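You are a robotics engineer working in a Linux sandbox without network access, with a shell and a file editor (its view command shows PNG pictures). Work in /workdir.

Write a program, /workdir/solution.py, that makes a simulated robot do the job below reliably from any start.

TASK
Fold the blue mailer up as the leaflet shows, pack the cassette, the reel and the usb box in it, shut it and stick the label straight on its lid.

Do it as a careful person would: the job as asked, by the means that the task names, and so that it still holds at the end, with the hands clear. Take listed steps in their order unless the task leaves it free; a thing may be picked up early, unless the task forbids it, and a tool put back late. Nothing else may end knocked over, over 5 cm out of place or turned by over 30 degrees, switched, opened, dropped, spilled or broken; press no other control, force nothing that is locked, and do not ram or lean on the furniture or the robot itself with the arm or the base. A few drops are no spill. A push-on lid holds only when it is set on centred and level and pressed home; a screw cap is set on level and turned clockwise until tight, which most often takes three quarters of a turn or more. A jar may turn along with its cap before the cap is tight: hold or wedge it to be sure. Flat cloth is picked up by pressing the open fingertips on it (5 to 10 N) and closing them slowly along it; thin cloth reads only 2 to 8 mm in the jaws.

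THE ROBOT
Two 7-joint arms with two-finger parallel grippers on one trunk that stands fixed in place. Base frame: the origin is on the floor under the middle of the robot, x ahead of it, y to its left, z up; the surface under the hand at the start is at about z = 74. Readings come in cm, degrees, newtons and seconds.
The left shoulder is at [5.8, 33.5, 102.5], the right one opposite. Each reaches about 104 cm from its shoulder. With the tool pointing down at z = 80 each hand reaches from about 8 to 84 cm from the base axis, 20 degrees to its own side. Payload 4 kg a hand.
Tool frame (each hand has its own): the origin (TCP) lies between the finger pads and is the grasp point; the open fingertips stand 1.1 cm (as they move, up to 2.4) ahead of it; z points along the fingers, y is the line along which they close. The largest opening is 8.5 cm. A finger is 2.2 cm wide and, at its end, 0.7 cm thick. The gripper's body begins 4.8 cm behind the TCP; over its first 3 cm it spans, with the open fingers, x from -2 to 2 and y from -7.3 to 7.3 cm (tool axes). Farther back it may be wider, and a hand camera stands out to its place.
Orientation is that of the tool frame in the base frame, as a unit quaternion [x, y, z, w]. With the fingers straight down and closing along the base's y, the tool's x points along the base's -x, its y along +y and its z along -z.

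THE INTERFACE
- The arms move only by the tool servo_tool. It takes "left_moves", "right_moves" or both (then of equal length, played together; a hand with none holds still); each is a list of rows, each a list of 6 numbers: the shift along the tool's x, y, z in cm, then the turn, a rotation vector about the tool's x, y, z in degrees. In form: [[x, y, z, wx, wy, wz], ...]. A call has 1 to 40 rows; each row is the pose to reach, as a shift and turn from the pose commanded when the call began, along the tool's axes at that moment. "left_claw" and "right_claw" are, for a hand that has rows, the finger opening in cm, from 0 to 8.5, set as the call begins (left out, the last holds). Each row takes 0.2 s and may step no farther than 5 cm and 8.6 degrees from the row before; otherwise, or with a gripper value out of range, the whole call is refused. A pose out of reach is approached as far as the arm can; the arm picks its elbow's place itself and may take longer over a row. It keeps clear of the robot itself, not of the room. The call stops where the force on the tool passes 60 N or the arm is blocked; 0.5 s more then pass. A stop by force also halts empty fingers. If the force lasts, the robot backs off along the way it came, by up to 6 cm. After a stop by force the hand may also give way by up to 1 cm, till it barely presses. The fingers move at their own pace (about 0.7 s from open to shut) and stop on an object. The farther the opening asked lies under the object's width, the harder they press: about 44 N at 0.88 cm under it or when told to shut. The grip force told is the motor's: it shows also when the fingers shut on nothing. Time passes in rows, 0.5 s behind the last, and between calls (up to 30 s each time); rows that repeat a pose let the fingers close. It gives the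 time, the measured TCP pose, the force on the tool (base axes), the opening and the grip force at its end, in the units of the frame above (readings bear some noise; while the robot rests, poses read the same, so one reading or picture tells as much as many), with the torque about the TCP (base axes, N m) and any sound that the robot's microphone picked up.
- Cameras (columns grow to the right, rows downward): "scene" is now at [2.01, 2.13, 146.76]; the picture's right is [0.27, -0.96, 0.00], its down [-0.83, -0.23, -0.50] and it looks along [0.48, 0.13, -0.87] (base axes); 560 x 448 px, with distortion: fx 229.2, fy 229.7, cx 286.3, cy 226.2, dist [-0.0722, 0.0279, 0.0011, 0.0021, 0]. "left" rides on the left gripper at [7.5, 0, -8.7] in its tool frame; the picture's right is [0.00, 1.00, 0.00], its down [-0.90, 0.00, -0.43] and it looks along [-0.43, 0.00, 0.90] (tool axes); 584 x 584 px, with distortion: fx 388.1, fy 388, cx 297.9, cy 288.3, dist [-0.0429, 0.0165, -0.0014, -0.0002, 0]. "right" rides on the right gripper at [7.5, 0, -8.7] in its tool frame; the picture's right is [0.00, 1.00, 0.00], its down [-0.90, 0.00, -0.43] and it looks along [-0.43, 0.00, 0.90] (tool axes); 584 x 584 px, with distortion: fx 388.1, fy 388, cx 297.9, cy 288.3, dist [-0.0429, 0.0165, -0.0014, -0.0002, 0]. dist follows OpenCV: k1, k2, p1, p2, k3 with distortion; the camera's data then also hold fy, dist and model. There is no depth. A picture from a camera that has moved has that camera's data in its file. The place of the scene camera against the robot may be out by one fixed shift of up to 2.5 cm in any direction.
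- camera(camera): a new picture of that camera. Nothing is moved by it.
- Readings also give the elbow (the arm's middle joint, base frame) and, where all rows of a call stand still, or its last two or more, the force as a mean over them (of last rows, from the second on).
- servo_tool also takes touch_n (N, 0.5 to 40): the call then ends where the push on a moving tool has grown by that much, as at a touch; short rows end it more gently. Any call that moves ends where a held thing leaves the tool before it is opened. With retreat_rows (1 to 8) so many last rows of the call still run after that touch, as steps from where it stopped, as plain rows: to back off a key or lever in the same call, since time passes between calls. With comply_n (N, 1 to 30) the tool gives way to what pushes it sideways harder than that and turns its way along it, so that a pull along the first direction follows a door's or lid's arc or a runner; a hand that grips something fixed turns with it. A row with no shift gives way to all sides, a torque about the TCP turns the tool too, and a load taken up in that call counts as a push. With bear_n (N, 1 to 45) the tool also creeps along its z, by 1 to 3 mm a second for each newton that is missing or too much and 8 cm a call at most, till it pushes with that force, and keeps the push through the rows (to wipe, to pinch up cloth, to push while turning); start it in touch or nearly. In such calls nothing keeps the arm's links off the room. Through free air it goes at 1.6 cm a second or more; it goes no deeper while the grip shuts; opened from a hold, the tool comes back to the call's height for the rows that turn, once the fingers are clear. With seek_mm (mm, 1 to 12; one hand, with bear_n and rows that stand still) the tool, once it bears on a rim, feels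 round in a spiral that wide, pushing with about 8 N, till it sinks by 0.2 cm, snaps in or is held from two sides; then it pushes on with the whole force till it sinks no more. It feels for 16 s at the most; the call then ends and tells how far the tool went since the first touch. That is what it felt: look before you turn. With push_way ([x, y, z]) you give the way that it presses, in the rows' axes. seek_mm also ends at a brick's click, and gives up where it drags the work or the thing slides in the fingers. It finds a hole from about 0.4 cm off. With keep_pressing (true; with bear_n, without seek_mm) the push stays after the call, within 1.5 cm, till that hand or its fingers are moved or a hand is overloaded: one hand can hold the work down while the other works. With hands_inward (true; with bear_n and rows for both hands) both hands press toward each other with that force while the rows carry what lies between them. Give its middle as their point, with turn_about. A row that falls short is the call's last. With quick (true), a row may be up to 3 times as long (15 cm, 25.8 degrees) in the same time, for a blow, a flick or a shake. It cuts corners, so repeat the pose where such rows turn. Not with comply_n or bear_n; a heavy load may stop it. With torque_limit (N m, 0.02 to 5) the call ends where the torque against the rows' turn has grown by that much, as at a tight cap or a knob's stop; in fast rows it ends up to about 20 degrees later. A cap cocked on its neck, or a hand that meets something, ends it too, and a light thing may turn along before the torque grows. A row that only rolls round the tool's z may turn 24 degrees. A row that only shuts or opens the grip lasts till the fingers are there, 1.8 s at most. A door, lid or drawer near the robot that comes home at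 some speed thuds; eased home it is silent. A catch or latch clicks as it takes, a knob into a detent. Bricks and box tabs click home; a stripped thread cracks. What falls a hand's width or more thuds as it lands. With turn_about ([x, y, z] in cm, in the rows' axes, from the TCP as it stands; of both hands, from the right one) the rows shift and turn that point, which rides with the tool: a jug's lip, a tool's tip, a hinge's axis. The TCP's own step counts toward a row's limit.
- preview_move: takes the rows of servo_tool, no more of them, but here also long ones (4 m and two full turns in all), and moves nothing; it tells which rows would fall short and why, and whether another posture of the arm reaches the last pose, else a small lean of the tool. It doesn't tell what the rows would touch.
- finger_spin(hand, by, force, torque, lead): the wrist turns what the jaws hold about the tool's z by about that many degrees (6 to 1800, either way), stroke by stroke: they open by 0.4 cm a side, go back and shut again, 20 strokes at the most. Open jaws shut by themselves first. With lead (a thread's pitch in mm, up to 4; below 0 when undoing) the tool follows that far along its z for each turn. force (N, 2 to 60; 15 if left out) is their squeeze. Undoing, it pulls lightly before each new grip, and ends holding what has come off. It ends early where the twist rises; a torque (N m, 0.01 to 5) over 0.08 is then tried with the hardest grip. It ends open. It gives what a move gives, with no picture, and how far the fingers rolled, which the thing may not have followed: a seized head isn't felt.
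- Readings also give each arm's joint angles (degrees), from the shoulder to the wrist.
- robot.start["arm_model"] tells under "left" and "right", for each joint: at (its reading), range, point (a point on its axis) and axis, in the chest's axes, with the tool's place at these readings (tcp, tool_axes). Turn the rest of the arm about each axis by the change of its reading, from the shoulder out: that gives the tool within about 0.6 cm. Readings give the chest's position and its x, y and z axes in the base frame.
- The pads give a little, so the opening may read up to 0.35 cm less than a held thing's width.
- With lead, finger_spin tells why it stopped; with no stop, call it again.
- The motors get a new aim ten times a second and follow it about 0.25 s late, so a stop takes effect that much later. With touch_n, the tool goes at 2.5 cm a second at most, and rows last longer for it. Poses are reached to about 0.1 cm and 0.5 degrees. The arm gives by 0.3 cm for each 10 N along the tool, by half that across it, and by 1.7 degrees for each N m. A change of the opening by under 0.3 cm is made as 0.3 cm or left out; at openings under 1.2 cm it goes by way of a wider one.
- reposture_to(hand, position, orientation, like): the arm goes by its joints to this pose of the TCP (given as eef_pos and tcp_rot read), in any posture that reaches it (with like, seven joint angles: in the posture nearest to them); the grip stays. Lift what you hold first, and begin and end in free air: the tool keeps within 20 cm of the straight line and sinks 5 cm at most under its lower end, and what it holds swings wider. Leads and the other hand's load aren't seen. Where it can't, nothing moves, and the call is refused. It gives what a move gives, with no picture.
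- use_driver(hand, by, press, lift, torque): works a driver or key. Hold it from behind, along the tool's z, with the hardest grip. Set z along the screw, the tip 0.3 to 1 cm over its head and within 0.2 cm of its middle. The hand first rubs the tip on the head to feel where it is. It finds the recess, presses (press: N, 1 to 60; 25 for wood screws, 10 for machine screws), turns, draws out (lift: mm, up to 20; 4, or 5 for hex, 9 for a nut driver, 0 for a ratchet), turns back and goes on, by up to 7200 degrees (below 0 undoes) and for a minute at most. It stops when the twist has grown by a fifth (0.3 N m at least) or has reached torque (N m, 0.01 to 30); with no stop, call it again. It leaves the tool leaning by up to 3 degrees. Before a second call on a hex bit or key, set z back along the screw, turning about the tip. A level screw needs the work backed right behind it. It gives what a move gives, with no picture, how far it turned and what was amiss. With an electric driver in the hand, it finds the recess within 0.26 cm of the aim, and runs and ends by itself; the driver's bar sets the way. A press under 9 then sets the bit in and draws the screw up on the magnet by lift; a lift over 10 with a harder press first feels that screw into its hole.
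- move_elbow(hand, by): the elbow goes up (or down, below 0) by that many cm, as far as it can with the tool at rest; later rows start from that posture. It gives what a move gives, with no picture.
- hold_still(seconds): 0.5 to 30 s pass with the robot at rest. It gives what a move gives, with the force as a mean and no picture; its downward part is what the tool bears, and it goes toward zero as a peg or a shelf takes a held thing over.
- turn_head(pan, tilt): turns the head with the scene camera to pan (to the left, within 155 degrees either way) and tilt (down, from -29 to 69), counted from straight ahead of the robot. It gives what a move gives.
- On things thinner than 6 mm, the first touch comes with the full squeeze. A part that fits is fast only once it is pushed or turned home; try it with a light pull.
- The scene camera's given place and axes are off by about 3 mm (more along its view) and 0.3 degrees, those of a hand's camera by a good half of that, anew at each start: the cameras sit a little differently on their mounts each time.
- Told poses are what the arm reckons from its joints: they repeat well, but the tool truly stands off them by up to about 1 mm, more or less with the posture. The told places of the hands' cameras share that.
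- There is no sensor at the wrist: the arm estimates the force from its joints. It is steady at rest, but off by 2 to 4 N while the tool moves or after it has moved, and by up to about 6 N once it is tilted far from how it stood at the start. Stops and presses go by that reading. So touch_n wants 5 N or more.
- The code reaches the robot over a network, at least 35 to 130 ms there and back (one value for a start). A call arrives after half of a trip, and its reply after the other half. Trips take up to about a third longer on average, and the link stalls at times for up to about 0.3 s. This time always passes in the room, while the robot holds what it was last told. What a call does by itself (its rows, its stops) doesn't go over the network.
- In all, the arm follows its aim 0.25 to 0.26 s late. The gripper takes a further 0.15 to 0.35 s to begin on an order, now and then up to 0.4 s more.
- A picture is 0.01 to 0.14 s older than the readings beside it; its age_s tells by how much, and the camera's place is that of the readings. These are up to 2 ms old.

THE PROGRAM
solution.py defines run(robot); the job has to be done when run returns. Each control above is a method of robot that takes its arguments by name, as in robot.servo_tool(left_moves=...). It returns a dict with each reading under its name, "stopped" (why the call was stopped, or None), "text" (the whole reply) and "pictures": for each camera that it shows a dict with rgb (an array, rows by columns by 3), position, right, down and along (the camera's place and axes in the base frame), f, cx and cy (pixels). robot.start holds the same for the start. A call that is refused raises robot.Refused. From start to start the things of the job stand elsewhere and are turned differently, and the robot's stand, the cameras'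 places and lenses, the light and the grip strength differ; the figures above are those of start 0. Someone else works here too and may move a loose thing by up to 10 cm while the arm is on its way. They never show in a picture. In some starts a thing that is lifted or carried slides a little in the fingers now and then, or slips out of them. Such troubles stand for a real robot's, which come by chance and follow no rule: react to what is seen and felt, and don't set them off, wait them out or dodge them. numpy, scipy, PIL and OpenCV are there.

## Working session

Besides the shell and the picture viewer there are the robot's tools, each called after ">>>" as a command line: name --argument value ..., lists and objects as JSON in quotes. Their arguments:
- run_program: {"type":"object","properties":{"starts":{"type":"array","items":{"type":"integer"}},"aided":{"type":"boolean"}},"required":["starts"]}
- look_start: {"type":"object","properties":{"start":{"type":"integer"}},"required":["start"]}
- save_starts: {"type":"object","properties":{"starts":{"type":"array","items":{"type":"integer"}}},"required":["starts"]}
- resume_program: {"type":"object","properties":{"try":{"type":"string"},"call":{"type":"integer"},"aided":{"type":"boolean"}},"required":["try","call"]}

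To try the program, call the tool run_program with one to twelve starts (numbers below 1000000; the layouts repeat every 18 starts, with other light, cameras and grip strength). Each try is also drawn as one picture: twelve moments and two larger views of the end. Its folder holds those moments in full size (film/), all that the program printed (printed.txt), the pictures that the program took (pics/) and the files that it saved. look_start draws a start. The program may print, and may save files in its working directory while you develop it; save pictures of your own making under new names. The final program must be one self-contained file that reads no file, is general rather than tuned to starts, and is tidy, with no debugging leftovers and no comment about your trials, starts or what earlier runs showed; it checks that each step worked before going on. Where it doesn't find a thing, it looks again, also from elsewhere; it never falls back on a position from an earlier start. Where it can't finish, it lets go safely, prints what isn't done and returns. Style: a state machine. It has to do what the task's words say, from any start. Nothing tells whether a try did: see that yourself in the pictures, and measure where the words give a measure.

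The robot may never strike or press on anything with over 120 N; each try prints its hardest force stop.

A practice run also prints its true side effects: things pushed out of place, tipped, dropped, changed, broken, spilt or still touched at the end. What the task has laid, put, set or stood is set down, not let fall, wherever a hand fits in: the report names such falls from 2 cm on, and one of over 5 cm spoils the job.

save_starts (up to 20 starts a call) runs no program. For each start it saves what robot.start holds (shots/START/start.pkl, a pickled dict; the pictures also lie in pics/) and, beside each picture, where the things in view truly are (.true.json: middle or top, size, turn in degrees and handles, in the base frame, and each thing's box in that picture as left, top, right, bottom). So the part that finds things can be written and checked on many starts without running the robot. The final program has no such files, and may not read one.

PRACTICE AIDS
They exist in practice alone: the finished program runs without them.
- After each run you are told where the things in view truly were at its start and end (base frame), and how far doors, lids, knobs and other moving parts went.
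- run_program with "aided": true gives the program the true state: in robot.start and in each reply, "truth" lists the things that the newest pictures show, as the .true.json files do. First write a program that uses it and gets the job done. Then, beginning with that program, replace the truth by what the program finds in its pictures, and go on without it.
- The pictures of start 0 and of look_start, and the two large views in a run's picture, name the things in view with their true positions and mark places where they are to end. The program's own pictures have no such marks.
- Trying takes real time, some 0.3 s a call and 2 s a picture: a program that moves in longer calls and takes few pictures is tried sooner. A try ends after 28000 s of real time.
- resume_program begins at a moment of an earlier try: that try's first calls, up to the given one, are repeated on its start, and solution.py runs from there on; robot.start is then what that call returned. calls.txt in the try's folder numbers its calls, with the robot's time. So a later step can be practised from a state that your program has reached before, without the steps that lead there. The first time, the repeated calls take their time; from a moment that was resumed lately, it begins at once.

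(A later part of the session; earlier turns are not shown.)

>>> run_program --starts '[200,201,202,203,204,205,206,207,208,209,210,211]' --aided false

```text
start 200: the program crashed; ended at 473 s after 220 calls; force stops 0; side effects: none; picture: runs/072_start200/film.png
truly, at the start (base frame, cm): blue mailer middle [49.4, -2.5, 74.2], turned 10.0 degrees; cassette middle [34.5, -24.1, 74.8], turned -128.0 degrees; blue mailer inside top [49.3, -2.1, 74.3], turned 10.0 degrees; reel middle [50.5, -21.8, 74.8], turned -19.0 degrees; usb box middle [64.8, -27.2, 74.8], turned 18.0 degrees; label middle [34.9, 37.6, 81.5], turned -86.0 degrees; blue mailer right lid wing middle [56.9, 16.7, 74.2], turned to -0.0 degrees (shut 90.0, open 0.0); blue mailer lid middle [46.4, 14.9, 74.2], turned to -0.0 degrees (shut 90.0, open 0.0); blue mailer back wall middle [47.9, 6.3, 74.2], turned to -0.0 degrees (shut 90.0, open 0.0); blue mailer right back ear middle [59.3, 8.0, 74.2], turned to -0.0 degrees (shut 90.0, open 0.0); blue mailer tuck flap middle [45.0, 23.1, 74.1], turned to 0.0 degrees (shut 90.0, open 0.0); blue mailer left lid wing middle [36.0, 13.1, 74.2], turned to -0.0 degrees (shut 90.0, open 0.0); blue mailer right outer wall middle [61.8, -0.4, 74.2], turned to 0.0 degrees (shut 90.0, open 0.0); blue mailer left back ear middle [36.6, 4.2, 74.2], turned to -0.0 degrees (shut 90.0, open 0.0); blue mailer right wall top middle [65.3, 0.2, 74.2], turned to -0.0 degrees (shut 90.0, open 0.0); blue mailer right inner wall middle [68.8, 0.8, 74.2], turned to -0.0 degrees (shut 90.0, open 0.0)
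truly, at the end (base frame, cm): blue mailer middle [44.8, -4.0, 74.1], turned -95.0 degrees; cassette middle [31.0, -24.6, 74.8], turned -90.0 degrees; blue mailer inside top [45.2, -4.0, 74.3], turned -95.0 degrees; reel middle [55.1, -34.1, 74.8], turned -19.0 degrees; usb box middle [61.5, -26.5, 74.8], turned -90.0 degrees; label middle [34.9, 37.6, 81.5], turned -86.0 degrees; blue mailer right lid wing middle [50.0, -15.1, 86.1], turned to 1.4 degrees (shut 90.0, open 0.0); blue mailer left lid wing middle [51.9, 6.0, 86.1], turned to 0.1 degrees (shut 90.0, open 0.0); blue mailer right inner wall middle [43.2, -21.1, 80.7], turned to 18.2 degrees (shut 90.0, open 0.0); blue mailer tuck flap middle [52.3, -4.7, 94.3], turned to 0.7 degrees (shut 90.0, open 0.0); blue mailer right wall top middle [43.4, -18.9, 78.0], turned to 1.3 degrees (shut 90.0, open 0.0); blue mailer lid middle [51.0, -4.5, 86.1], turned to -11.3 degrees (shut 90.0, open 0.0); blue mailer left front ear middle [42.6, 5.3, 77.2], turned to 89.7 degrees (shut 90.0, open 0.0); blue mailer right front ear middle [40.9, -12.7, 77.2], turned to 87.7 degrees (shut 90.0, open 0.0); blue mailer right back ear middle [46.9, -13.3, 77.2], turned to 88.2 degrees (shut 90.0, open 0.0); blue mailer right outer wall middle [43.7, -16.0, 76.0], turned to 33.7 degrees (shut 90.0, open 0.0)
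truly, parts that move: blue mailer right lid wing turns from 90 (shut) to 0 (open) degrees: -0 at the start, -0 to 1.5 on the way, 1.4 at the end; blue mailer lid turns from 90 (shut) to 0 (open) degrees: -0 at the start, -45.1 to 10.3 on the way, -11.3 at the end; blue mailer back wall turns from 90 (shut) to 0 (open) degrees: -0 at the start, -0 to 160.5 on the way, 92.3 at the end; blue mailer right back ear turns from 90 (shut) to 0 (open) degrees: -0 at the start, -76.4 to 152.2 on the way, 88.2 at the end; blue mailer tuck flap turns from 90 (shut) to 0 (open) degrees: 0 at the start, 0 to 0.9 on the way, 0.7 at the end; blue mailer left lid wing turns from 90 (shut) to 0 (open) degrees: -0 at the start, -0 to 0.1 on the way, 0.1 at the end; blue mailer right outer wall turns from 90 (shut) to 0 (open) degrees: 0 at the start, 0 to 71.8 on the way, 33.7 at the end; blue mailer left back ear turns from 90 (shut) to 0 (open) degrees: -0 at the start, -76.4 to 152.4 on the way, 89.4 at the end
Trying to clear the items away and turn the blank square to the robot: the right hand was stopped: stopped in row 8 (right hand): the held thing left the tool; the commanded pose is now the measured one
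Traceback (most recent call last):
  File "solution.py", line 1865, in run
    state = step(*args)
  File "solution.py", line 1535, in roll_side
    self.expected, b.heard = dict.fromkeys(walls, 90), b.heard * (a0 > 82)
                                                       ~~~~~~~~^~~~~~~~~~~
TypeError: can't multiply sequence by non-int of type 'numpy.bool'

start 201: the program crashed; ended at 429 s after 186 calls; force stops 0; side effects: none; picture: runs/072_start201/film.png
truly, at the start (base frame, cm): blue mailer middle [53.5, -6.8, 74.1], turned -53.0 degrees; cassette middle [76.1, -18.6, 74.8], turned 150.0 degrees; blue mailer inside top [53.8, -6.6, 74.3], turned -53.0 degrees; reel middle [47.6, -31.1, 74.8], turned -171.0 degrees; usb box middle [57.2, -29.8, 74.8], turned -128.0 degrees; label middle [41.1, 36.1, 81.5], turned -69.0 degrees; blue mailer left back ear middle [53.6, 7.6, 74.1], turned to 0.0 degrees (shut 90.0, open 0.0); blue mailer left lid wing middle [61.2, 12.3, 74.1], turned to 0.0 degrees (shut 90.0, open 0.0); blue mailer left wall top middle [43.8, 6.1, 74.1], turned to 0.0 degrees (shut 90.0, open 0.0); blue mailer left outer wall middle [45.9, 3.3, 74.1], turned to -0.0 degrees (shut 90.0, open 0.0); blue mailer left inner wall middle [41.6, 8.9, 74.1], turned to 0.0 degrees (shut 90.0, open 0.0); blue mailer right front ear middle [53.4, -21.3, 74.1], turned to -0.0 degrees (shut 90.0, open 0.0); blue mailer back wall middle [60.6, -1.5, 74.1], turned to -0.0 degrees (shut 90.0, open 0.0); blue mailer lid middle [67.6, 3.8, 74.1], turned to -0.0 degrees (shut 90.0, open 0.0); blue mailer right inner wall middle [65.3, -22.6, 74.1], turned to 0.0 degrees (shut 90.0, open 0.0); blue mailer right wall top middle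 [63.2, -19.8, 74.1], turned to 0.0 degrees (shut 90.0, open 0.0)
truly, at the end (base frame, cm): blue mailer middle [48.1, -0.8, 74.1], turned -95.0 degrees; cassette middle [76.2, -27.0, 74.8], turned 180.0 degrees; blue mailer inside top [48.5, -0.9, 74.3], turned -95.0 degrees; reel middle [37.0, -24.9, 74.8], turned -171.0 degrees; usb box middle [58.5, -32.7, 74.8], turned -90.0 degrees; label middle [41.1, 36.1, 81.5], turned -69.0 degrees; blue mailer right lid wing middle [53.5, -11.9, 86.1], turned to 1.2 degrees (shut 90.0, open 0.0); blue mailer left lid wing middle [55.2, 9.3, 86.1], turned to 0.1 degrees (shut 90.0, open 0.0); blue mailer right inner wall middle [46.8, -17.9, 80.8], turned to 16.6 degrees (shut 90.0, open 0.0); blue mailer tuck flap middle [55.6, -1.4, 94.4], turned to 0.8 degrees (shut 90.0, open 0.0); blue mailer right wall top middle [47.0, -15.8, 78.0], turned to 4.1 degrees (shut 90.0, open 0.0); blue mailer lid middle [54.4, -1.3, 86.1], turned to -11.1 degrees (shut 90.0, open 0.0); blue mailer left front ear middle [45.8, 8.4, 77.2], turned to 88.8 degrees (shut 90.0, open 0.0); blue mailer right front ear middle [44.4, -9.7, 77.2], turned to 87.7 degrees (shut 90.0, open 0.0); blue mailer right back ear middle [50.4, -10.1, 77.2], turned to 89.4 degrees (shut 90.0, open 0.0); blue mailer right outer wall middle [47.2, -12.8, 76.0], turned to 34.1 degrees (shut 90.0, open 0.0)
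truly, parts that move: blue mailer left back ear turns from 90 (shut) to 0 (open) degrees: 0 at the start, -74.7 to 150 on the way, 86.9 at the end; blue mailer left lid wing turns from 90 (shut) to 0 (open) degrees: 0 at the start, 0 to 0.1 on the way, 0.1 at the end; blue mailer left wall top turns from 90 (shut) to 0 (open) degrees: 0 at the start, 0 to 0.2 on the way, 0.2 at the end; blue mailer left outer wall turns from 90 (shut) to 0 (open) degrees: -0 at the start, -0 to 3 on the way, 0 at the end; blue mailer left inner wall turns from 90 (shut) to 0 (open) degrees: 0 at the start, 0 to 0 on the way, 0 at the end; blue mailer right front ear turns from 90 (shut) to 0 (open) degrees: -0 at the start, -77 to 151.2 on the way, 87.7 at the end; blue mailer back wall turns from 90 (shut) to 0 (open) degrees: -0 at the start, -0 to 160 on the way, 92.3 at the end; blue mailer lid turns from 90 (shut) to 0 (open) degrees: -0 at the start, -45.5 to 10.4 on the way, -11.1 at the end
Traceback (most recent call last):
  File "solution.py", line 1865, in run
    state = step(*args)
  File "solution.py", line 1535, in roll_side
    self.expected, b.heard = dict.fromkeys(walls, 90), b.heard * (a0 > 82)
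                                                       ~~~~~~~~^~~~~~~~~~~
TypeError: can't multiply sequence by non-int of type 'numpy.bool'

start 202: the program crashed; ended at 422 s after 180 calls; force stops 0; side effects: none; picture: runs/072_start202/film.png
truly, at the start (base frame, cm): blue mailer middle [47.2, 1.5, 74.2], turned 148.0 degrees; cassette middle [32.6, -36.0, 74.8], turned 127.0 degrees; blue mailer inside top [47.0, 1.1, 74.3], turned 148.0 degrees; reel middle [57.0, -28.1, 74.8], turned -131.0 degrees; usb box middle [68.3, -29.3, 74.8], turned 171.0 degrees; label middle [39.4, 27.6, 81.5], turned -85.0 degrees; blue mailer left lid wing middle [46.9, -19.1, 74.2], turned to -0.0 degrees (shut 90.0, open 0.0); blue mailer front wall middle [51.9, 9.0, 74.2], turned to -0.0 degrees (shut 90.0, open 0.0); label feeder middle [43.1, 28.0, 77.7], turned -85.0 degrees; blue mailer right front ear middle [42.0, 15.0, 74.2], turned to -0.0 degrees (shut 90.0, open 0.0); blue mailer left back ear middle [52.4, -12.0, 74.2], turned to -0.0 degrees (shut 90.0, open 0.0); blue mailer left front ear middle [61.6, 2.9, 74.2], turned to -0.0 degrees (shut 90.0, open 0.0); leaflet middle [61.4, 37.8, 87.3], turned -92.0 degrees; blue mailer tuck flap middle [33.5, -20.6, 74.1], turned to 0.0 degrees (shut 90.0, open 0.0); blue mailer lid middle [37.9, -13.5, 74.2], turned to -0.0 degrees (shut 90.0, open 0.0); blue mailer right outer wall middle [36.5, 8.1, 74.2], turned to 0.0 degrees (shut 90.0, open 0.0)
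truly, at the end (base frame, cm): blue mailer middle [43.7, -12.1, 74.1], turned -94.0 degrees; cassette middle [32.6, -36.0, 74.8], turned 127.0 degrees; blue mailer inside top [44.1, -12.1, 74.3], turned -94.0 degrees; reel middle [61.5, -39.5, 74.8], turned 169.0 degrees; usb box middle [54.5, -44.9, 74.8], turned 1.0 degrees; label middle [39.4, 27.6, 81.5], turned -85.0 degrees; blue mailer right lid wing middle [49.1, -23.1, 86.1], turned to 1.3 degrees (shut 90.0, open 0.0); blue mailer left lid wing middle [50.7, -2.0, 86.1], turned to 0.1 degrees (shut 90.0, open 0.0); blue mailer tuck flap middle [51.2, -12.6, 94.4], turned to 0.6 degrees (shut 90.0, open 0.0); blue mailer right inner wall middle [42.4, -29.8, 79.7], turned to 24.8 degrees (shut 90.0, open 0.0); blue mailer lid middle [49.9, -12.5, 86.1], turned to -10.8 degrees (shut 90.0, open 0.0); blue mailer right wall top middle [42.6, -27.6, 77.0], turned to 4.6 degrees (shut 90.0, open 0.0); blue mailer left front ear middle [41.3, -2.9, 77.2], turned to 90.0 degrees (shut 90.0, open 0.0); blue mailer right front ear middle [40.0, -20.9, 77.2], turned to 89.1 degrees (shut 90.0, open 0.0); blue mailer right back ear middle [46.1, -21.4, 77.2], turned to 87.1 degrees (shut 90.0, open 0.0); blue mailer left back ear middle [47.4, -3.3, 77.2], turned to 87.9 degrees (shut 90.0, open 0.0)
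truly, parts that move: blue mailer left lid wing turns from 90 (shut) to 0 (open) degrees: -0 at the start, -0 to 0.1 on the way, 0.1 at the end; blue mailer front wall turns from 90 (shut) to 0 (open) degrees: -0 at the start, -0 to 160.6 on the way, 92.4 at the end; blue mailer right front ear turns from 90 (shut) to 0 (open) degrees: -0 at the start, -76.7 to 154.4 on the way, 89.1 at the end; blue mailer left back ear turns from 90 (shut) to 0 (open) degrees: -0 at the start, -77.2 to 151.9 on the way, 87.9 at the end; blue mailer left front ear turns from 90 (shut) to 0 (open) degrees: -0 at the start, -76.7 to 156.1 on the way, 90 at the end; blue mailer tuck flap turns from 90 (shut) to 0 (open) degrees: 0 at the start, 0 to 0.9 on the way, 0.6 at the end; blue mailer lid turns from 90 (shut) to 0 (open) degrees: -0 at the start, -44.8 to 10.2 on the way, -10.8 at the end; blue mailer right outer wall turns from 90 (shut) to 0 (open) degrees: 0 at the start, 0 to 54.6 on the way, 24.4 at the end
Traceback (most recent call last):
  File "solution.py", line 1865, in run
    state = step(*args)
  File "solution.py", line 1535, in roll_side
    self.expected, b.heard = dict.fromkeys(walls, 90), b.heard * (a0 > 82)
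                                                       ~~~~~~~~^~~~~~~~~~~
TypeError: can't multiply sequence by non-int of type 'numpy.bool'

start 203: the program crashed; ended at 398 s after 171 calls; force stops 0; side effects: none; picture: runs/072_start203/film.png
truly, at the start (base frame, cm): blue mailer middle [54.8, -6.3, 74.2], turned -65.0 degrees; cassette middle [42.6, -36.1, 74.8], turned 32.0 degrees; blue mailer inside top [55.1, -6.1, 74.3], turned -65.0 degrees; reel middle [75.8, -31.2, 74.8], turned 153.0 degrees; usb box middle [67.6, -42.3, 74.8], turned 164.0 degrees; label middle [44.6, 27.4, 81.5], turned -71.0 degrees; blue mailer left back ear middle [57.8, 7.9, 74.2], turned to -0.0 degrees (shut 90.0, open 0.0); blue mailer left wall top middle [47.9, 8.4, 74.2], turned to 0.0 degrees (shut 90.0, open 0.0); blue mailer left inner wall middle [46.4, 11.6, 74.2], turned to 0.0 degrees (shut 90.0, open 0.0); blue mailer left outer wall middle [49.4, 5.1, 74.2], turned to -0.0 degrees (shut 90.0, open 0.0); label feeder middle [48.2, 28.6, 77.7], turned -71.0 degrees; blue mailer left lid wing middle [66.3, 10.8, 74.2], turned to -0.0 degrees (shut 90.0, open 0.0); blue mailer right front ear middle [51.7, -20.4, 74.2], turned to -0.0 degrees (shut 90.0, open 0.0); blue mailer right inner wall middle [63.2, -24.1, 74.2], turned to 0.0 degrees (shut 90.0, open 0.0); blue mailer left front ear middle [42.0, 0.4, 74.2], turned to -0.0 degrees (shut 90.0, open 0.0); blue mailer right wall top middle [61.7, -20.9, 74.2], turned to 0.0 degrees (shut 90.0, open 0.0)
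truly, at the end (base frame, cm): blue mailer middle [48.5, -12.4, 74.1], turned -93.0 degrees; cassette middle [40.0, -42.1, 74.8], turned 0.0 degrees; blue mailer inside top [48.9, -12.4, 74.3], turned -93.0 degrees; reel middle [65.9, -31.0, 74.8], turned 123.0 degrees; usb box middle [67.6, -42.3, 74.8], turned 164.0 degrees; label middle [44.6, 27.4, 81.5], turned -71.0 degrees; blue mailer right lid wing middle [54.2, -23.3, 86.1], turned to 1.2 degrees (shut 90.0, open 0.0); blue mailer left lid wing middle [55.2, -2.1, 86.1], turned to 0.1 degrees (shut 90.0, open 0.0); blue mailer right inner wall middle [47.8, -29.5, 80.8], turned to 17.8 degrees (shut 90.0, open 0.0); blue mailer tuck flap middle [56.0, -12.8, 94.4], turned to 0.7 degrees (shut 90.0, open 0.0); blue mailer right wall top middle [47.9, -27.4, 78.0], turned to 2.5 degrees (shut 90.0, open 0.0); blue mailer lid middle [54.8, -12.7, 86.1], turned to -11.1 degrees (shut 90.0, open 0.0); blue mailer left front ear middle [45.9, -3.2, 77.2], turned to 88.0 degrees (shut 90.0, open 0.0); blue mailer right front ear middle [45.1, -21.4, 77.2], turned to 87.7 degrees (shut 90.0, open 0.0); blue mailer right back ear middle [51.1, -21.6, 77.2], turned to 88.1 degrees (shut 90.0, open 0.0); blue mailer right outer wall middle [48.0, -24.4, 76.0], turned to 34.1 degrees (shut 90.0, open 0.0)
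truly, parts that move: blue mailer left back ear turns from 90 (shut) to 0 (open) degrees: -0 at the start, -76.7 to 152.9 on the way, 88.3 at the end; blue mailer left wall top turns from 90 (shut) to 0 (open) degrees: 0 at the start, 0 to 0.1 on the way, 0.1 at the end; blue mailer left inner wall turns from 90 (shut) to 0 (open) degrees: 0 at the start, 0 to 0 on the way, 0 at the end; blue mailer left outer wall turns from 90 (shut) to 0 (open) degrees: -0 at the start, -0 to 3.2 on the way, 0 at the end; blue mailer left lid wing turns from 90 (shut) to 0 (open) degrees: -0 at the start, -0 to 0.1 on the way, 0.1 at the end; blue mailer right front ear turns from 90 (shut) to 0 (open) degrees: -0 at the start, -77.2 to 150.5 on the way, 87.7 at the end; blue mailer right inner wall turns from 90 (shut) to 0 (open) degrees: 0 at the start, 0 to 40.3 on the way, 17.8 at the end; blue mailer left front ear turns from 90 (shut) to 0 (open) degrees: -0 at the start, -77.2 to 152.7 on the way, 88 at the end
Traceback (most recent call last):
  File "solution.py", line 1865, in run
    state = step(*args)
  File "solution.py", line 1535, in roll_side
    self.expected, b.heard = dict.fromkeys(walls, 90), b.heard * (a0 > 82)
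                                                       ~~~~~~~~^~~~~~~~~~~
TypeError: can't multiply sequence by non-int of type 'numpy.bool'

start 204: the program crashed; ended at 470 s after 218 calls; force stops 0; side effects: none; picture: runs/072_start204/film.png
truly, at the start (base frame, cm): blue mailer middle [45.4, 0.3, 74.1], turned -85.0 degrees; cassette middle [76.5, -14.8, 74.8], turned -70.0 degrees; blue mailer inside top [45.8, 0.3, 74.3], turned -85.0 degrees; reel middle [45.3, -29.3, 74.8], turned -78.0 degrees; usb box middle [64.8, -19.9, 74.8], turned 152.0 degrees; label middle [50.0, 43.0, 81.5], turned -73.0 degrees; blue mailer right inner wall middle [47.2, -19.3, 74.1], turned to 0.0 degrees (shut 90.0, open 0.0); blue mailer right wall top middle [46.9, -15.8, 74.1], turned to 0.0 degrees (shut 90.0, open 0.0); blue mailer right outer wall middle [46.6, -12.3, 74.1], turned to -0.0 degrees (shut 90.0, open 0.0); blue mailer right back ear middle [55.2, -10.3, 74.1], turned to 0.0 degrees (shut 90.0, open 0.0); blue mailer right front ear middle [37.7, -12.0, 74.1], turned to -0.0 degrees (shut 90.0, open 0.0); blue mailer left outer wall middle [44.2, 12.8, 74.1], turned to -0.0 degrees (shut 90.0, open 0.0); blue mailer left wall top middle [43.8, 16.4, 74.1], turned to 0.0 degrees (shut 90.0, open 0.0); blue mailer left inner wall middle [43.5, 19.9, 74.1], turned to 0.0 degrees (shut 90.0, open 0.0); blue mailer left back ear middle [53.0, 12.6, 74.1], turned to 0.0 degrees (shut 90.0, open 0.0); blue mailer right lid wing middle [64.0, -8.6, 74.1], turned to 0.0 degrees (shut 90.0, open 0.0)
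truly, at the end (base frame, cm): blue mailer middle [47.3, -0.9, 74.1], turned -96.0 degrees; cassette middle [78.1, -26.8, 74.8], turned 0.0 degrees; blue mailer inside top [47.7, -0.9, 74.3], turned -96.0 degrees; reel middle [40.5, -28.9, 74.8], turned -78.0 degrees; usb box middle [64.5, -20.0, 74.8], turned 90.0 degrees; label middle [50.0, 43.0, 81.5], turned -73.0 degrees; blue mailer right lid wing middle [52.5, -12.0, 86.1], turned to 1.3 degrees (shut 90.0, open 0.0); blue mailer left lid wing middle [54.6, 9.1, 86.1], turned to 0.1 degrees (shut 90.0, open 0.0); blue mailer right inner wall middle [45.6, -17.9, 80.9], turned to 18.4 degrees (shut 90.0, open 0.0); blue mailer tuck flap middle [55.0, -1.6, 94.3], turned to 0.7 degrees (shut 90.0, open 0.0); blue mailer right wall top middle [45.8, -15.8, 78.0], turned to 2.4 degrees (shut 90.0, open 0.0); blue mailer lid middle [53.6, -1.5, 86.1], turned to -12.0 degrees (shut 90.0, open 0.0); blue mailer left front ear middle [44.9, 8.4, 77.4], turned to 89.3 degrees (shut 90.0, open 0.0); blue mailer right front ear middle [43.1, -9.6, 77.4], turned to 86.8 degrees (shut 90.0, open 0.0); blue mailer right back ear middle [49.4, -10.2, 77.2], turned to 88.7 degrees (shut 90.0, open 0.0); blue mailer right outer wall middle [46.1, -12.8, 76.0], turned to 34.4 degrees (shut 90.0, open 0.0)
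truly, parts that move: blue mailer right inner wall turns from 90 (shut) to 0 (open) degrees: 0 at the start, 0 to 41.7 on the way, 18.4 at the end; blue mailer right wall top turns from 90 (shut) to 0 (open) degrees: 0 at the start, 0 to 14 on the way, 2.4 at the end; blue mailer right outer wall turns from 90 (shut) to 0 (open) degrees: -0 at the start, -0 to 73.1 on the way, 34.4 at the end; blue mailer right back ear turns from 90 (shut) to 0 (open) degrees: 0 at the start, -75.4 to 153.6 on the way, 88.7 at the end; blue mailer right front ear turns from 90 (shut) to 0 (open) degrees: -0 at the start, -77.2 to 148.7 on the way, 86.8 at the end; blue mailer left outer wall turns from 90 (shut) to 0 (open) degrees: -0 at the start, -0 to 3.2 on the way, 0 at the end; blue mailer left wall top turns from 90 (shut) to 0 (open) degrees: 0 at the start, 0 to 0.1 on the way, 0.1 at the end; blue mailer left inner wall turns from 90 (shut) to 0 (open) degrees: 0 at the start, 0 to 0 on the way, -0 at the end
Trying to clear the items away and turn the blank square to the robot: the right hand was stopped: stopped in row 3 (right hand): the held thing left the tool; the commanded pose is now the measured one
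Traceback (most recent call last):
  File "solution.py", line 1865, in run
    state = step(*args)
  File "solution.py", line 1535, in roll_side
    self.expected, b.heard = dict.fromkeys(walls, 90), b.heard * (a0 > 82)
                                                       ~~~~~~~~^~~~~~~~~~~
TypeError: can't multiply sequence by non-int of type 'numpy.bool'

start 205: the program crashed; ended at 460 s after 213 calls; force stops 0; side effects: none; picture: runs/072_start205/film.png
truly, at the start (base frame, cm): blue mailer middle [61.6, -4.5, 74.2], turned 36.0 degrees; cassette middle [49.4, -28.2, 74.8], turned 18.0 degrees; blue mailer inside top [61.4, -4.2, 74.3], turned 36.0 degrees; reel middle [69.2, -34.5, 74.8], turned -132.0 degrees; usb box middle [80.3, -18.3, 74.8], turned -13.0 degrees; label middle [53.3, 37.5, 81.5], turned -90.0 degrees; blue mailer tuck flap middle [46.5, 16.7, 74.1], turned to 0.0 degrees (shut 90.0, open 0.0); blue mailer lid middle [51.3, 9.9, 74.2], turned to -0.0 degrees (shut 90.0, open 0.0); blue mailer right lid wing middle [60.0, 16.1, 74.2], turned to -0.0 degrees (shut 90.0, open 0.0); blue mailer left inner wall middle [45.6, -15.9, 74.2], turned to -0.0 degrees (shut 90.0, open 0.0); blue mailer left wall top middle [48.4, -13.9, 74.2], turned to -0.0 degrees (shut 90.0, open 0.0); blue mailer left front ear middle [57.3, -18.3, 74.2], turned to -0.0 degrees (shut 90.0, open 0.0); blue mailer left outer wall middle [51.3, -11.8, 74.2], turned to 0.0 degrees (shut 90.0, open 0.0); label feeder middle [57.1, 37.5, 77.7], turned -90.0 degrees; blue mailer back wall middle [56.4, 2.8, 74.2], turned to -0.0 degrees (shut 90.0, open 0.0); blue mailer left lid wing middle [42.7, 3.7, 74.2], turned to -0.0 degrees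 (shut 90.0, open 0.0)
truly, at the end (base frame, cm): blue mailer middle [53.1, -0.6, 74.1], turned -97.0 degrees; cassette middle [45.6, -33.0, 74.8], turned 90.0 degrees; blue mailer inside top [53.5, -0.7, 74.3], turned -97.0 degrees; reel middle [69.2, -34.5, 74.8], turned -132.0 degrees; usb box middle [81.6, -26.5, 74.8], turned 0.0 degrees; label middle [53.3, 37.5, 81.5], turned -90.0 degrees; blue mailer right lid wing middle [57.9, -11.9, 86.1], turned to 1.2 degrees (shut 90.0, open 0.0); blue mailer left lid wing middle [60.6, 9.1, 86.1], turned to 0.1 degrees (shut 90.0, open 0.0); blue mailer tuck flap middle [60.4, -1.6, 94.4], turned to 0.8 degrees (shut 90.0, open 0.0); blue mailer right inner wall middle [51.0, -17.6, 80.8], turned to 17.8 degrees (shut 90.0, open 0.0); blue mailer right wall top middle [51.2, -15.5, 78.0], turned to 3.0 degrees (shut 90.0, open 0.0); blue mailer lid middle [59.3, -1.4, 86.1], turned to -10.5 degrees (shut 90.0, open 0.0); blue mailer left front ear middle [51.2, 8.7, 77.2], turned to 87.9 degrees (shut 90.0, open 0.0); blue mailer right front ear middle [49.0, -9.3, 77.2], turned to 88.1 degrees (shut 90.0, open 0.0); blue mailer right back ear middle [55.0, -10.0, 77.2], turned to 87.6 degrees (shut 90.0, open 0.0); blue mailer right outer wall middle [51.6, -12.6, 76.0], turned to 33.8 degrees (shut 90.0, open 0.0)
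truly, parts that move: blue mailer tuck flap turns from 90 (shut) to 0 (open) degrees: 0 at the start, 0 to 0.8 on the way, 0.8 at the end; blue mailer lid turns from 90 (shut) to 0 (open) degrees: -0 at the start, -45 to 10 on the way, -10.5 at the end; blue mailer right lid wing turns from 90 (shut) to 0 (open) degrees: -0 at the start, -0 to 1.3 on the way, 1.2 at the end; blue mailer left inner wall turns from 90 (shut) to 0 (open) degrees: -0 at the start, -0 to -0 on the way, 0 at the end; blue mailer left wall top turns from 90 (shut) to 0 (open) degrees: -0 at the start, -0 to 0.1 on the way, 0.1 at the end; blue mailer left front ear turns from 90 (shut) to 0 (open) degrees: -0 at the start, -76.6 to 151.7 on the way, 87.9 at the end; blue mailer left outer wall turns from 90 (shut) to 0 (open) degrees: 0 at the start, 0 to 2.9 on the way, 0 at the end; blue mailer back wall turns from 90 (shut) to 0 (open) degrees: -0 at the start, -0 to 159.9 on the way, 92.1 at the end
Trying to clear the items away and turn the blank square to the robot: the fingers did not get the cassette
Traceback (most recent call last):
  File "solution.py", line 1865, in run
    state = step(*args)
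  File "solution.py", line 1535, in roll_side
    self.expected, b.heard = dict.fromkeys(walls, 90), b.heard * (a0 > 82)
                                                       ~~~~~~~~^~~~~~~~~~~
TypeError: can't multiply sequence by non-int of type 'numpy.bool'

start 206: the program crashed; ended at 462 s after 214 calls; force stops 0; side effects: none; picture: runs/072_start206/film.png
truly, at the start (base frame, cm): blue mailer middle [36.6, -1.2, 74.1], turned -123.0 degrees; cassette middle [36.4, -25.2, 74.8], turned 143.0 degrees; blue mailer inside top [36.9, -1.4, 74.3], turned -123.0 degrees; reel middle [51.7, -11.4, 75.1], turned -133.0 degrees; usb box middle [64.9, -14.7, 75.0], turned 138.0 degrees; label middle [29.2, 46.1, 81.5], turned -103.0 degrees; blue mailer right lid wing middle [45.7, -19.6, 74.1], turned to 0.0 degrees (shut 90.0, open 0.0); blue mailer lid middle [51.4, -10.7, 74.1], turned to -0.0 degrees (shut 90.0, open 0.0); blue mailer tuck flap middle [58.5, -15.2, 74.1], turned to -0.0 degrees (shut 90.0, open 0.0); blue mailer right back ear middle [37.8, -15.6, 74.1], turned to 0.0 degrees (shut 90.0, open 0.0); blue mailer back wall middle [44.1, -6.0, 74.1], turned to -0.0 degrees (shut 90.0, open 0.0); blue mailer left inner wall middle [47.2, 15.4, 74.1], turned to 0.0 degrees (shut 90.0, open 0.0); blue mailer left wall top middle [45.3, 12.5, 74.1], turned to -0.0 degrees (shut 90.0, open 0.0); blue mailer left lid wing middle [57.2, -1.8, 74.1], turned to 0.0 degrees (shut 90.0, open 0.0); blue mailer left outer wall middle [43.4, 9.4, 74.1], turned to -0.0 degrees (shut 90.0, open 0.0); blue mailer left back ear middle [50.2, 3.8, 74.1], turned to 0.0 degrees (shut 90.0, open 0.0)
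truly, at the end (base frame, cm): blue mailer middle [44.5, -2.1, 74.1], turned -98.0 degrees; cassette middle [54.1, -29.0, 74.8], turned 180.0 degrees; blue mailer inside top [44.9, -2.2, 74.3], turned -98.0 degrees; reel middle [33.7, -23.8, 74.8], turned -86.0 degrees; usb box middle [62.0, -26.0, 74.8], turned 90.0 degrees; label middle [29.2, 46.1, 81.5], turned -103.0 degrees; blue mailer right lid wing middle [49.3, -13.5, 86.1], turned to 1.3 degrees (shut 90.0, open 0.0); blue mailer left lid wing middle [52.2, 7.5, 86.1], turned to 0.1 degrees (shut 90.0, open 0.0); blue mailer tuck flap middle [52.1, -3.2, 94.3], turned to 0.7 degrees (shut 90.0, open 0.0); blue mailer right inner wall middle [42.2, -19.0, 80.9], turned to 18.7 degrees (shut 90.0, open 0.0); blue mailer right wall top middle [42.5, -16.9, 78.1], turned to 1.3 degrees (shut 90.0, open 0.0); blue mailer lid middle [50.8, -3.0, 86.1], turned to -11.6 degrees (shut 90.0, open 0.0); blue mailer left front ear middle [42.5, 7.3, 77.4], turned to 88.7 degrees (shut 90.0, open 0.0); blue mailer right front ear middle [40.1, -10.7, 77.4], turned to 88.7 degrees (shut 90.0, open 0.0); blue mailer right back ear middle [46.3, -11.5, 77.2], turned to 88.9 degrees (shut 90.0, open 0.0); blue mailer right outer wall middle [42.9, -14.0, 76.0], turned to 34.9 degrees (shut 90.0, open 0.0)
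truly, parts that move: blue mailer right lid wing turns from 90 (shut) to 0 (open) degrees: 0 at the start, 0 to 1.4 on the way, 1.3 at the end; blue mailer lid turns from 90 (shut) to 0 (open) degrees: -0 at the start, -45.2 to 10.2 on the way, -11.6 at the end; blue mailer tuck flap turns from 90 (shut) to 0 (open) degrees: -0 at the start, -0 to 1.1 on the way, 0.7 at the end; blue mailer right back ear turns from 90 (shut) to 0 (open) degrees: 0 at the start, -77.2 to 153.3 on the way, 88.9 at the end; blue mailer back wall turns from 90 (shut) to 0 (open) degrees: -0 at the start, -0 to 160.8 on the way, 92.2 at the end; blue mailer left inner wall turns from 90 (shut) to 0 (open) degrees: 0 at the start, 0 to 0 on the way, 0 at the end; blue mailer left wall top turns from 90 (shut) to 0 (open) degrees: -0 at the start, -0 to 0.2 on the way, 0.2 at the end; blue mailer left lid wing turns from 90 (shut) to 0 (open) degrees: 0 at the start, 0 to 0.1 on the way, 0.1 at the end
Trying to clear the items away and turn the blank square to the robot: the right hand was stopped: stopped in row 18 (right hand): the held thing left the tool; the commanded pose is now the measured one
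Traceback (most recent call last):
  File "solution.py", line 1865, in run
    state = step(*args)
  File "solution.py", line 1535, in roll_side
    self.expected, b.heard = dict.fromkeys(walls, 90), b.heard * (a0 > 82)
                                                       ~~~~~~~~^~~~~~~~~~~
TypeError: can't multiply sequence by non-int of type 'numpy.bool'

start 207: the program crashed; ended at 386 s after 172 calls; force stops 0; side effects: none; picture: runs/072_start207/film.png
truly, at the start (base frame, cm): blue mailer middle [54.5, 2.5, 74.1], turned -79.0 degrees; cassette middle [50.2, -31.6, 74.8], turned -97.0 degrees; blue mailer inside top [54.9, 2.6, 74.3], turned -79.0 degrees; reel middle [59.3, -26.7, 74.8], turned -89.0 degrees; usb box middle [71.5, -25.0, 74.8], turned 121.0 degrees; label middle [44.3, 35.6, 81.5], turned -83.0 degrees; blue mailer right inner wall middle [58.4, -16.8, 74.1], turned to 0.0 degrees (shut 90.0, open 0.0); blue mailer right front ear middle [48.2, -10.5, 74.1], turned to -0.0 degrees (shut 90.0, open 0.0); blue mailer right wall top middle [57.7, -13.4, 74.1], turned to 0.0 degrees (shut 90.0, open 0.0); blue mailer right outer wall middle [57.0, -9.8, 74.1], turned to -0.0 degrees (shut 90.0, open 0.0); blue mailer left front ear middle [43.7, 12.1, 74.1], turned to -0.0 degrees (shut 90.0, open 0.0); blue mailer left outer wall middle [52.1, 14.9, 74.1], turned to -0.0 degrees (shut 90.0, open 0.0); blue mailer left wall top middle [51.3, 18.4, 74.1], turned to 0.0 degrees (shut 90.0, open 0.0); blue mailer left inner wall middle [50.7, 21.8, 74.1], turned to 0.0 degrees (shut 90.0, open 0.0); blue mailer front wall middle [45.8, 0.8, 74.1], turned to 0.0 degrees (shut 90.0, open 0.0); blue mailer right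 back ear middle [65.4, -7.0, 74.1], turned to 0.0 degrees (shut 90.0, open 0.0)
truly, at the end (base frame, cm): blue mailer middle [53.4, -1.1, 74.1], turned -96.0 degrees; cassette middle [56.5, -31.1, 74.8], turned -90.0 degrees; blue mailer inside top [53.8, -1.1, 74.3], turned -96.0 degrees; reel middle [64.0, -29.5, 74.8], turned -89.0 degrees; usb box middle [71.5, -25.0, 74.8], turned 121.0 degrees; label middle [44.3, 35.6, 81.5], turned -83.0 degrees; blue mailer right lid wing middle [58.4, -12.3, 86.1], turned to 1.2 degrees (shut 90.0, open 0.0); blue mailer left lid wing middle [60.5, 8.8, 86.1], turned to 0.1 degrees (shut 90.0, open 0.0); blue mailer right inner wall middle [51.7, -18.2, 80.7], turned to 17.9 degrees (shut 90.0, open 0.0); blue mailer tuck flap middle [60.5, -1.8, 94.4], turned to 0.7 degrees (shut 90.0, open 0.0); blue mailer right wall top middle [51.9, -16.1, 77.9], turned to 2.5 degrees (shut 90.0, open 0.0); blue mailer lid middle [59.5, -1.7, 86.1], turned to -9.9 degrees (shut 90.0, open 0.0); blue mailer left front ear middle [51.3, 8.2, 77.2], turned to 88.1 degrees (shut 90.0, open 0.0); blue mailer right front ear middle [49.5, -9.8, 77.2], turned to 87.9 degrees (shut 90.0, open 0.0); blue mailer right back ear middle [55.5, -10.4, 77.2], turned to 88.1 degrees (shut 90.0, open 0.0); blue mailer right outer wall middle [52.2, -13.1, 75.9], turned to 33.2 degrees (shut 90.0, open 0.0)
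truly, parts that move: blue mailer right inner wall turns from 90 (shut) to 0 (open) degrees: 0 at the start, 0 to 40.7 on the way, 17.9 at the end; blue mailer right front ear turns from 90 (shut) to 0 (open) degrees: -0 at the start, -76.8 to 151.9 on the way, 87.9 at the end; blue mailer right wall top turns from 90 (shut) to 0 (open) degrees: 0 at the start, 0 to 14.2 on the way, 2.5 at the end; blue mailer right outer wall turns from 90 (shut) to 0 (open) degrees: -0 at the start, -0 to 70.7 on the way, 33.2 at the end; blue mailer left front ear turns from 90 (shut) to 0 (open) degrees: -0 at the start, -76.8 to 152.5 on the way, 88.1 at the end; blue mailer left outer wall turns from 90 (shut) to 0 (open) degrees: -0 at the start, -0 to 3 on the way, 0 at the end; blue mailer left wall top turns from 90 (shut) to 0 (open) degrees: 0 at the start, 0 to 0.1 on the way, 0.1 at the end; blue mailer left inner wall turns from 90 (shut) to 0 (open) degrees: 0 at the start, 0 to 0 on the way, 0 at the end
Traceback (most recent call last):
  File "solution.py", line 1865, in run
    state = step(*args)
  File "solution.py", line 1535, in roll_side
    self.expected, b.heard = dict.fromkeys(walls, 90), b.heard * (a0 > 82)
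                                                       ~~~~~~~~^~~~~~~~~~~
TypeError: can't multiply sequence by non-int of type 'numpy.bool'

start 208: the program crashed; ended at 528 s after 237 calls; force stops 0; side effects: none; picture: runs/072_start208/film.png
truly, at the start (base frame, cm): blue mailer middle [54.5, -15.5, 74.2], turned 53.0 degrees; cassette middle [61.9, -43.5, 74.8], turned -20.0 degrees; blue mailer inside top [54.1, -15.3, 74.3], turned 53.0 degrees; reel middle [71.4, -43.6, 74.8], turned 105.0 degrees; usb box middle [73.5, -30.3, 74.8], turned -144.0 degrees; label middle [43.4, 19.9, 81.5], turned -90.0 degrees; blue mailer tuck flap middle [33.6, 0.0, 74.1], turned to 0.0 degrees (shut 90.0, open 0.0); blue mailer lid middle [40.3, -5.0, 74.2], turned to -0.0 degrees (shut 90.0, open 0.0); blue mailer right lid wing middle [46.6, 3.5, 74.2], turned to -0.0 degrees (shut 90.0, open 0.0); blue mailer left lid wing middle [34.0, -13.5, 74.1], turned to -0.0 degrees (shut 90.0, open 0.0); blue mailer back wall middle [47.3, -10.2, 74.2], turned to 0.0 degrees (shut 90.0, open 0.0); blue mailer right back ear middle [54.3, -1.1, 74.2], turned to -0.0 degrees (shut 90.0, open 0.0); blue mailer left back ear middle [40.6, -19.6, 74.2], turned to -0.0 degrees (shut 90.0, open 0.0); label feeder middle [47.2, 19.9, 77.7], turned -90.0 degrees; blue mailer left inner wall middle [42.7, -31.4, 74.2], turned to -0.0 degrees (shut 90.0, open 0.0); blue mailer left wall top middle [44.8, -28.5, 74.2], turned to -0.0 degrees (shut 90.0, open 0.0)
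truly, at the end (base frame, cm): blue mailer middle [52.2, -15.6, 74.1], turned -95.0 degrees; cassette middle [62.9, -48.2, 74.8], turned -90.0 degrees; blue mailer inside top [52.6, -15.6, 74.3], turned -95.0 degrees; reel middle [71.4, -43.6, 74.8], turned 105.0 degrees; usb box middle [45.8, -46.7, 74.8], turned -90.0 degrees; label middle [43.4, 19.9, 81.5], turned -90.0 degrees; blue mailer right lid wing middle [57.4, -26.6, 86.1], turned to 1.2 degrees (shut 90.0, open 0.0); blue mailer left lid wing middle [59.2, -5.5, 86.1], turned to 0.1 degrees (shut 90.0, open 0.0); blue mailer right inner wall middle [50.8, -32.7, 80.8], turned to 17.4 degrees (shut 90.0, open 0.0); blue mailer tuck flap middle [59.5, -16.2, 94.4], turned to 0.7 degrees (shut 90.0, open 0.0); blue mailer right wall top middle [51.0, -30.5, 78.0], turned to 2.2 degrees (shut 90.0, open 0.0); blue mailer lid middle [58.3, -16.1, 86.1], turned to -10.4 degrees (shut 90.0, open 0.0); blue mailer left front ear middle [49.9, -6.3, 77.2], turned to 87.3 degrees (shut 90.0, open 0.0); blue mailer right front ear middle [48.4, -24.4, 77.2], turned to 87.5 degrees (shut 90.0, open 0.0); blue mailer right back ear middle [54.4, -24.9, 77.2], turned to 87.9 degrees (shut 90.0, open 0.0); blue mailer right outer wall middle [51.2, -27.6, 76.0], turned to 34.1 degrees (shut 90.0, open 0.0)
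truly, parts that move: blue mailer tuck flap turns from 90 (shut) to 0 (open) degrees: 0 at the start, 0 to 0.9 on the way, 0.7 at the end; blue mailer lid turns from 90 (shut) to 0 (open) degrees: -0 at the start, -45.4 to 10 on the way, -10.4 at the end; blue mailer right lid wing turns from 90 (shut) to 0 (open) degrees: -0 at the start, -0 to 1.2 on the way, 1.2 at the end; blue mailer left lid wing turns from 90 (shut) to 0 (open) degrees: -0 at the start, -0 to 0.1 on the way, 0.1 at the end; blue mailer back wall turns from 90 (shut) to 0 (open) degrees: 0 at the start, 0 to 160.5 on the way, 92.3 at the end; blue mailer right back ear turns from 90 (shut) to 0 (open) degrees: -0 at the start, -76.3 to 152.2 on the way, 87.9 at the end; blue mailer left back ear turns from 90 (shut) to 0 (open) degrees: -0 at the start, -76.3 to 151.1 on the way, 87.3 at the end; blue mailer left inner wall turns from 90 (shut) to 0 (open) degrees: -0 at the start, -0 to -0 on the way, 0 at the end
Trying to clear the items away and turn the blank square to the robot: the right hand was stopped: stopped in row 4 (right hand): the force on the tool changed by as much as was asked; the commanded pose now lies on the row's line, as far along as the tool got
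Traceback (most recent call last):
  File "solution.py", line 1865, in run
    state = step(*args)
  File "solution.py", line 1535, in roll_side
    self.expected, b.heard = dict.fromkeys(walls, 90), b.heard * (a0 > 82)
                                                       ~~~~~~~~^~~~~~~~~~~
TypeError: can't multiply sequence by non-int of type 'numpy.bool'

start 209: the program crashed; ended at 484 s after 212 calls; force stops 0; side effects: none; picture: runs/072_start209/film.png
truly, at the start (base frame, cm): blue mailer middle [60.9, -9.6, 74.2], turned 35.0 degrees; cassette middle [71.9, -36.7, 74.8], turned -22.0 degrees; blue mailer inside top [60.7, -9.3, 74.3], turned 35.0 degrees; reel middle [48.7, -39.0, 74.8], turned 164.0 degrees; usb box middle [62.4, -33.9, 74.8], turned 66.0 degrees; label middle [47.1, 27.3, 81.5], turned -93.0 degrees; blue mailer lid middle [50.8, 4.8, 74.2], turned to -0.0 degrees (shut 90.0, open 0.0); blue mailer tuck flap middle [46.0, 11.7, 74.1], turned to 0.0 degrees (shut 90.0, open 0.0); blue mailer left lid wing middle [42.1, -1.3, 74.2], turned to -0.0 degrees (shut 90.0, open 0.0); blue mailer left front ear middle [56.5, -23.4, 74.2], turned to -0.0 degrees (shut 90.0, open 0.0); blue mailer left inner wall middle [44.8, -21.0, 74.2], turned to -0.0 degrees (shut 90.0, open 0.0); blue mailer back wall middle [55.8, -2.3, 74.2], turned to -0.0 degrees (shut 90.0, open 0.0); blue mailer left wall top middle [47.7, -18.9, 74.2], turned to -0.0 degrees (shut 90.0, open 0.0); blue mailer left back ear middle [46.5, -9.1, 74.2], turned to -0.0 degrees (shut 90.0, open 0.0); blue mailer right lid wing middle [59.5, 10.9, 74.2], turned to -0.0 degrees (shut 90.0, open 0.0); blue mailer left outer wall middle [50.6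, -16.9, 74.2], turned to 0.0 degrees (shut 90.0, open 0.0)
truly, at the end (base frame, cm): blue mailer middle [48.4, -10.4, 74.1], turned -94.0 degrees; cassette middle [72.7, -37.4, 74.8], turned 0.0 degrees; blue mailer inside top [48.8, -10.4, 74.3], turned -94.0 degrees; reel middle [42.1, -40.4, 74.8], turned 164.0 degrees; usb box middle [63.6, -30.0, 74.8], turned 90.0 degrees; label middle [47.1, 27.3, 81.5], turned -93.0 degrees; blue mailer right lid wing middle [53.8, -21.4, 86.1], turned to 1.2 degrees (shut 90.0, open 0.0); blue mailer left lid wing middle [55.4, -0.2, 86.1], turned to 0.1 degrees (shut 90.0, open 0.0); blue mailer right inner wall middle [47.2, -27.5, 80.8], turned to 16.5 degrees (shut 90.0, open 0.0); blue mailer tuck flap middle [55.8, -10.9, 94.4], turned to 0.7 degrees (shut 90.0, open 0.0); blue mailer right wall top middle [47.3, -25.3, 78.0], turned to 3.5 degrees (shut 90.0, open 0.0); blue mailer lid middle [54.6, -10.8, 86.1], turned to -10.9 degrees (shut 90.0, open 0.0); blue mailer left front ear middle [46.1, -1.0, 77.2], turned to 86.7 degrees (shut 90.0, open 0.0); blue mailer right front ear middle [44.7, -19.2, 77.2], turned to 87.8 degrees (shut 90.0, open 0.0); blue mailer right back ear middle [50.8, -19.6, 77.2], turned to 88.9 degrees (shut 90.0, open 0.0); blue mailer right outer wall middle [47.5, -22.4, 76.0], turned to 33.7 degrees (shut 90.0, open 0.0)
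truly, parts that move: blue mailer lid turns from 90 (shut) to 0 (open) degrees: -0 at the start, -45 to 10 on the way, -10.9 at the end; blue mailer tuck flap turns from 90 (shut) to 0 (open) degrees: 0 at the start, 0 to 0.8 on the way, 0.7 at the end; blue mailer left lid wing turns from 90 (shut) to 0 (open) degrees: -0 at the start, -0 to 0.1 on the way, 0.1 at the end; blue mailer left front ear turns from 90 (shut) to 0 (open) degrees: -0 at the start, -75.8 to 149.7 on the way, 86.7 at the end; blue mailer left inner wall turns from 90 (shut) to 0 (open) degrees: -0 at the start, -0 to -0 on the way, 0 at the end; blue mailer back wall turns from 90 (shut) to 0 (open) degrees: -0 at the start, -0 to 160.4 on the way, 92.2 at the end; blue mailer left wall top turns from 90 (shut) to 0 (open) degrees: -0 at the start, -0 to 0.1 on the way, 0.1 at the end; blue mailer left back ear turns from 90 (shut) to 0 (open) degrees: -0 at the start, -75.8 to 150 on the way, 86.7 at the end
Traceback (most recent call last):
  File "solution.py", line 1865, in run
    state = step(*args)
  File "solution.py", line 1535, in roll_side
    self.expected, b.heard = dict.fromkeys(walls, 90), b.heard * (a0 > 82)
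                                                       ~~~~~~~~^~~~~~~~~~~
TypeError: can't multiply sequence by non-int of type 'numpy.bool'

start 210: the program crashed; ended at 461 s after 218 calls; force stops 0; side effects: none; picture: runs/072_start210/film.png
truly, at the start (base frame, cm): blue mailer middle [44.7, -0.1, 74.2], turned -119.0 degrees; cassette middle [29.3, -14.4, 75.0], turned 82.0 degrees; blue mailer inside top [45.1, -0.3, 74.3], turned -119.0 degrees; reel middle [68.5, -27.4, 74.8], turned -57.0 degrees; usb box middle [43.5, -27.7, 74.8], turned 2.0 degrees; label middle [35.5, 45.7, 81.5], turned -66.0 degrees; blue mailer right lid wing middle [54.9, -18.0, 74.1], turned to 0.0 degrees (shut 90.0, open 0.0); blue mailer left wall top middle [52.6, 14.0, 74.1], turned to 0.0 degrees (shut 90.0, open 0.0); blue mailer left outer wall middle [50.9, 10.9, 74.2], turned to -0.0 degrees (shut 90.0, open 0.0); blue mailer left inner wall middle [54.3, 17.1, 74.1], turned to 0.0 degrees (shut 90.0, open 0.0); blue mailer right back ear middle [46.7, -14.4, 74.2], turned to -0.0 degrees (shut 90.0, open 0.0); blue mailer left back ear middle [58.0, 5.6, 74.2], turned to 0.0 degrees (shut 90.0, open 0.0); blue mailer left front ear middle [42.7, 14.2, 74.1], turned to -0.0 degrees (shut 90.0, open 0.0); blue mailer right inner wall middle [35.1, -17.3, 74.1], turned to 0.0 degrees (shut 90.0, open 0.0); blue mailer right wall top middle [36.8, -14.3, 74.1], turned to -0.0 degrees (shut 90.0, open 0.0); blue mailer right outer wall middle [38.6, -11.1, 74.1], turned to -0.0 degrees (shut 90.0, open 0.0)
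truly, at the end (base frame, cm): blue mailer middle [43.9, -2.7, 74.1], turned -99.0 degrees; cassette middle [28.9, -27.9, 74.8], turned 0.0 degrees; blue mailer inside top [44.3, -2.7, 74.3], turned -99.0 degrees; reel middle [59.6, -27.6, 74.8], turned -57.0 degrees; usb box middle [27.5, -18.6, 74.8], turned -90.0 degrees; label middle [35.5, 45.7, 81.5], turned -66.0 degrees; blue mailer right lid wing middle [48.3, -14.1, 86.1], turned to 1.3 degrees (shut 90.0, open 0.0); blue mailer left lid wing middle [51.6, 6.9, 86.1], turned to 0.1 degrees (shut 90.0, open 0.0); blue mailer tuck flap middle [51.1, -3.8, 94.4], turned to 0.7 degrees (shut 90.0, open 0.0); blue mailer right inner wall middle [41.3, -19.7, 80.7], turned to 19.6 degrees (shut 90.0, open 0.0); blue mailer right wall top middle [41.6, -17.6, 77.9], turned to 1.3 degrees (shut 90.0, open 0.0); blue mailer lid middle [50.0, -3.6, 86.1], turned to -10.1 degrees (shut 90.0, open 0.0); blue mailer left front ear middle [42.3, 6.7, 77.2], turned to 89.8 degrees (shut 90.0, open 0.0); blue mailer right front ear middle [39.6, -11.2, 77.2], turned to 88.7 degrees (shut 90.0, open 0.0); blue mailer right back ear middle [45.5, -12.1, 77.2], turned to 88.3 degrees (shut 90.0, open 0.0); blue mailer right outer wall middle [42.1, -14.6, 75.9], turned to 33.2 degrees (shut 90.0, open 0.0)
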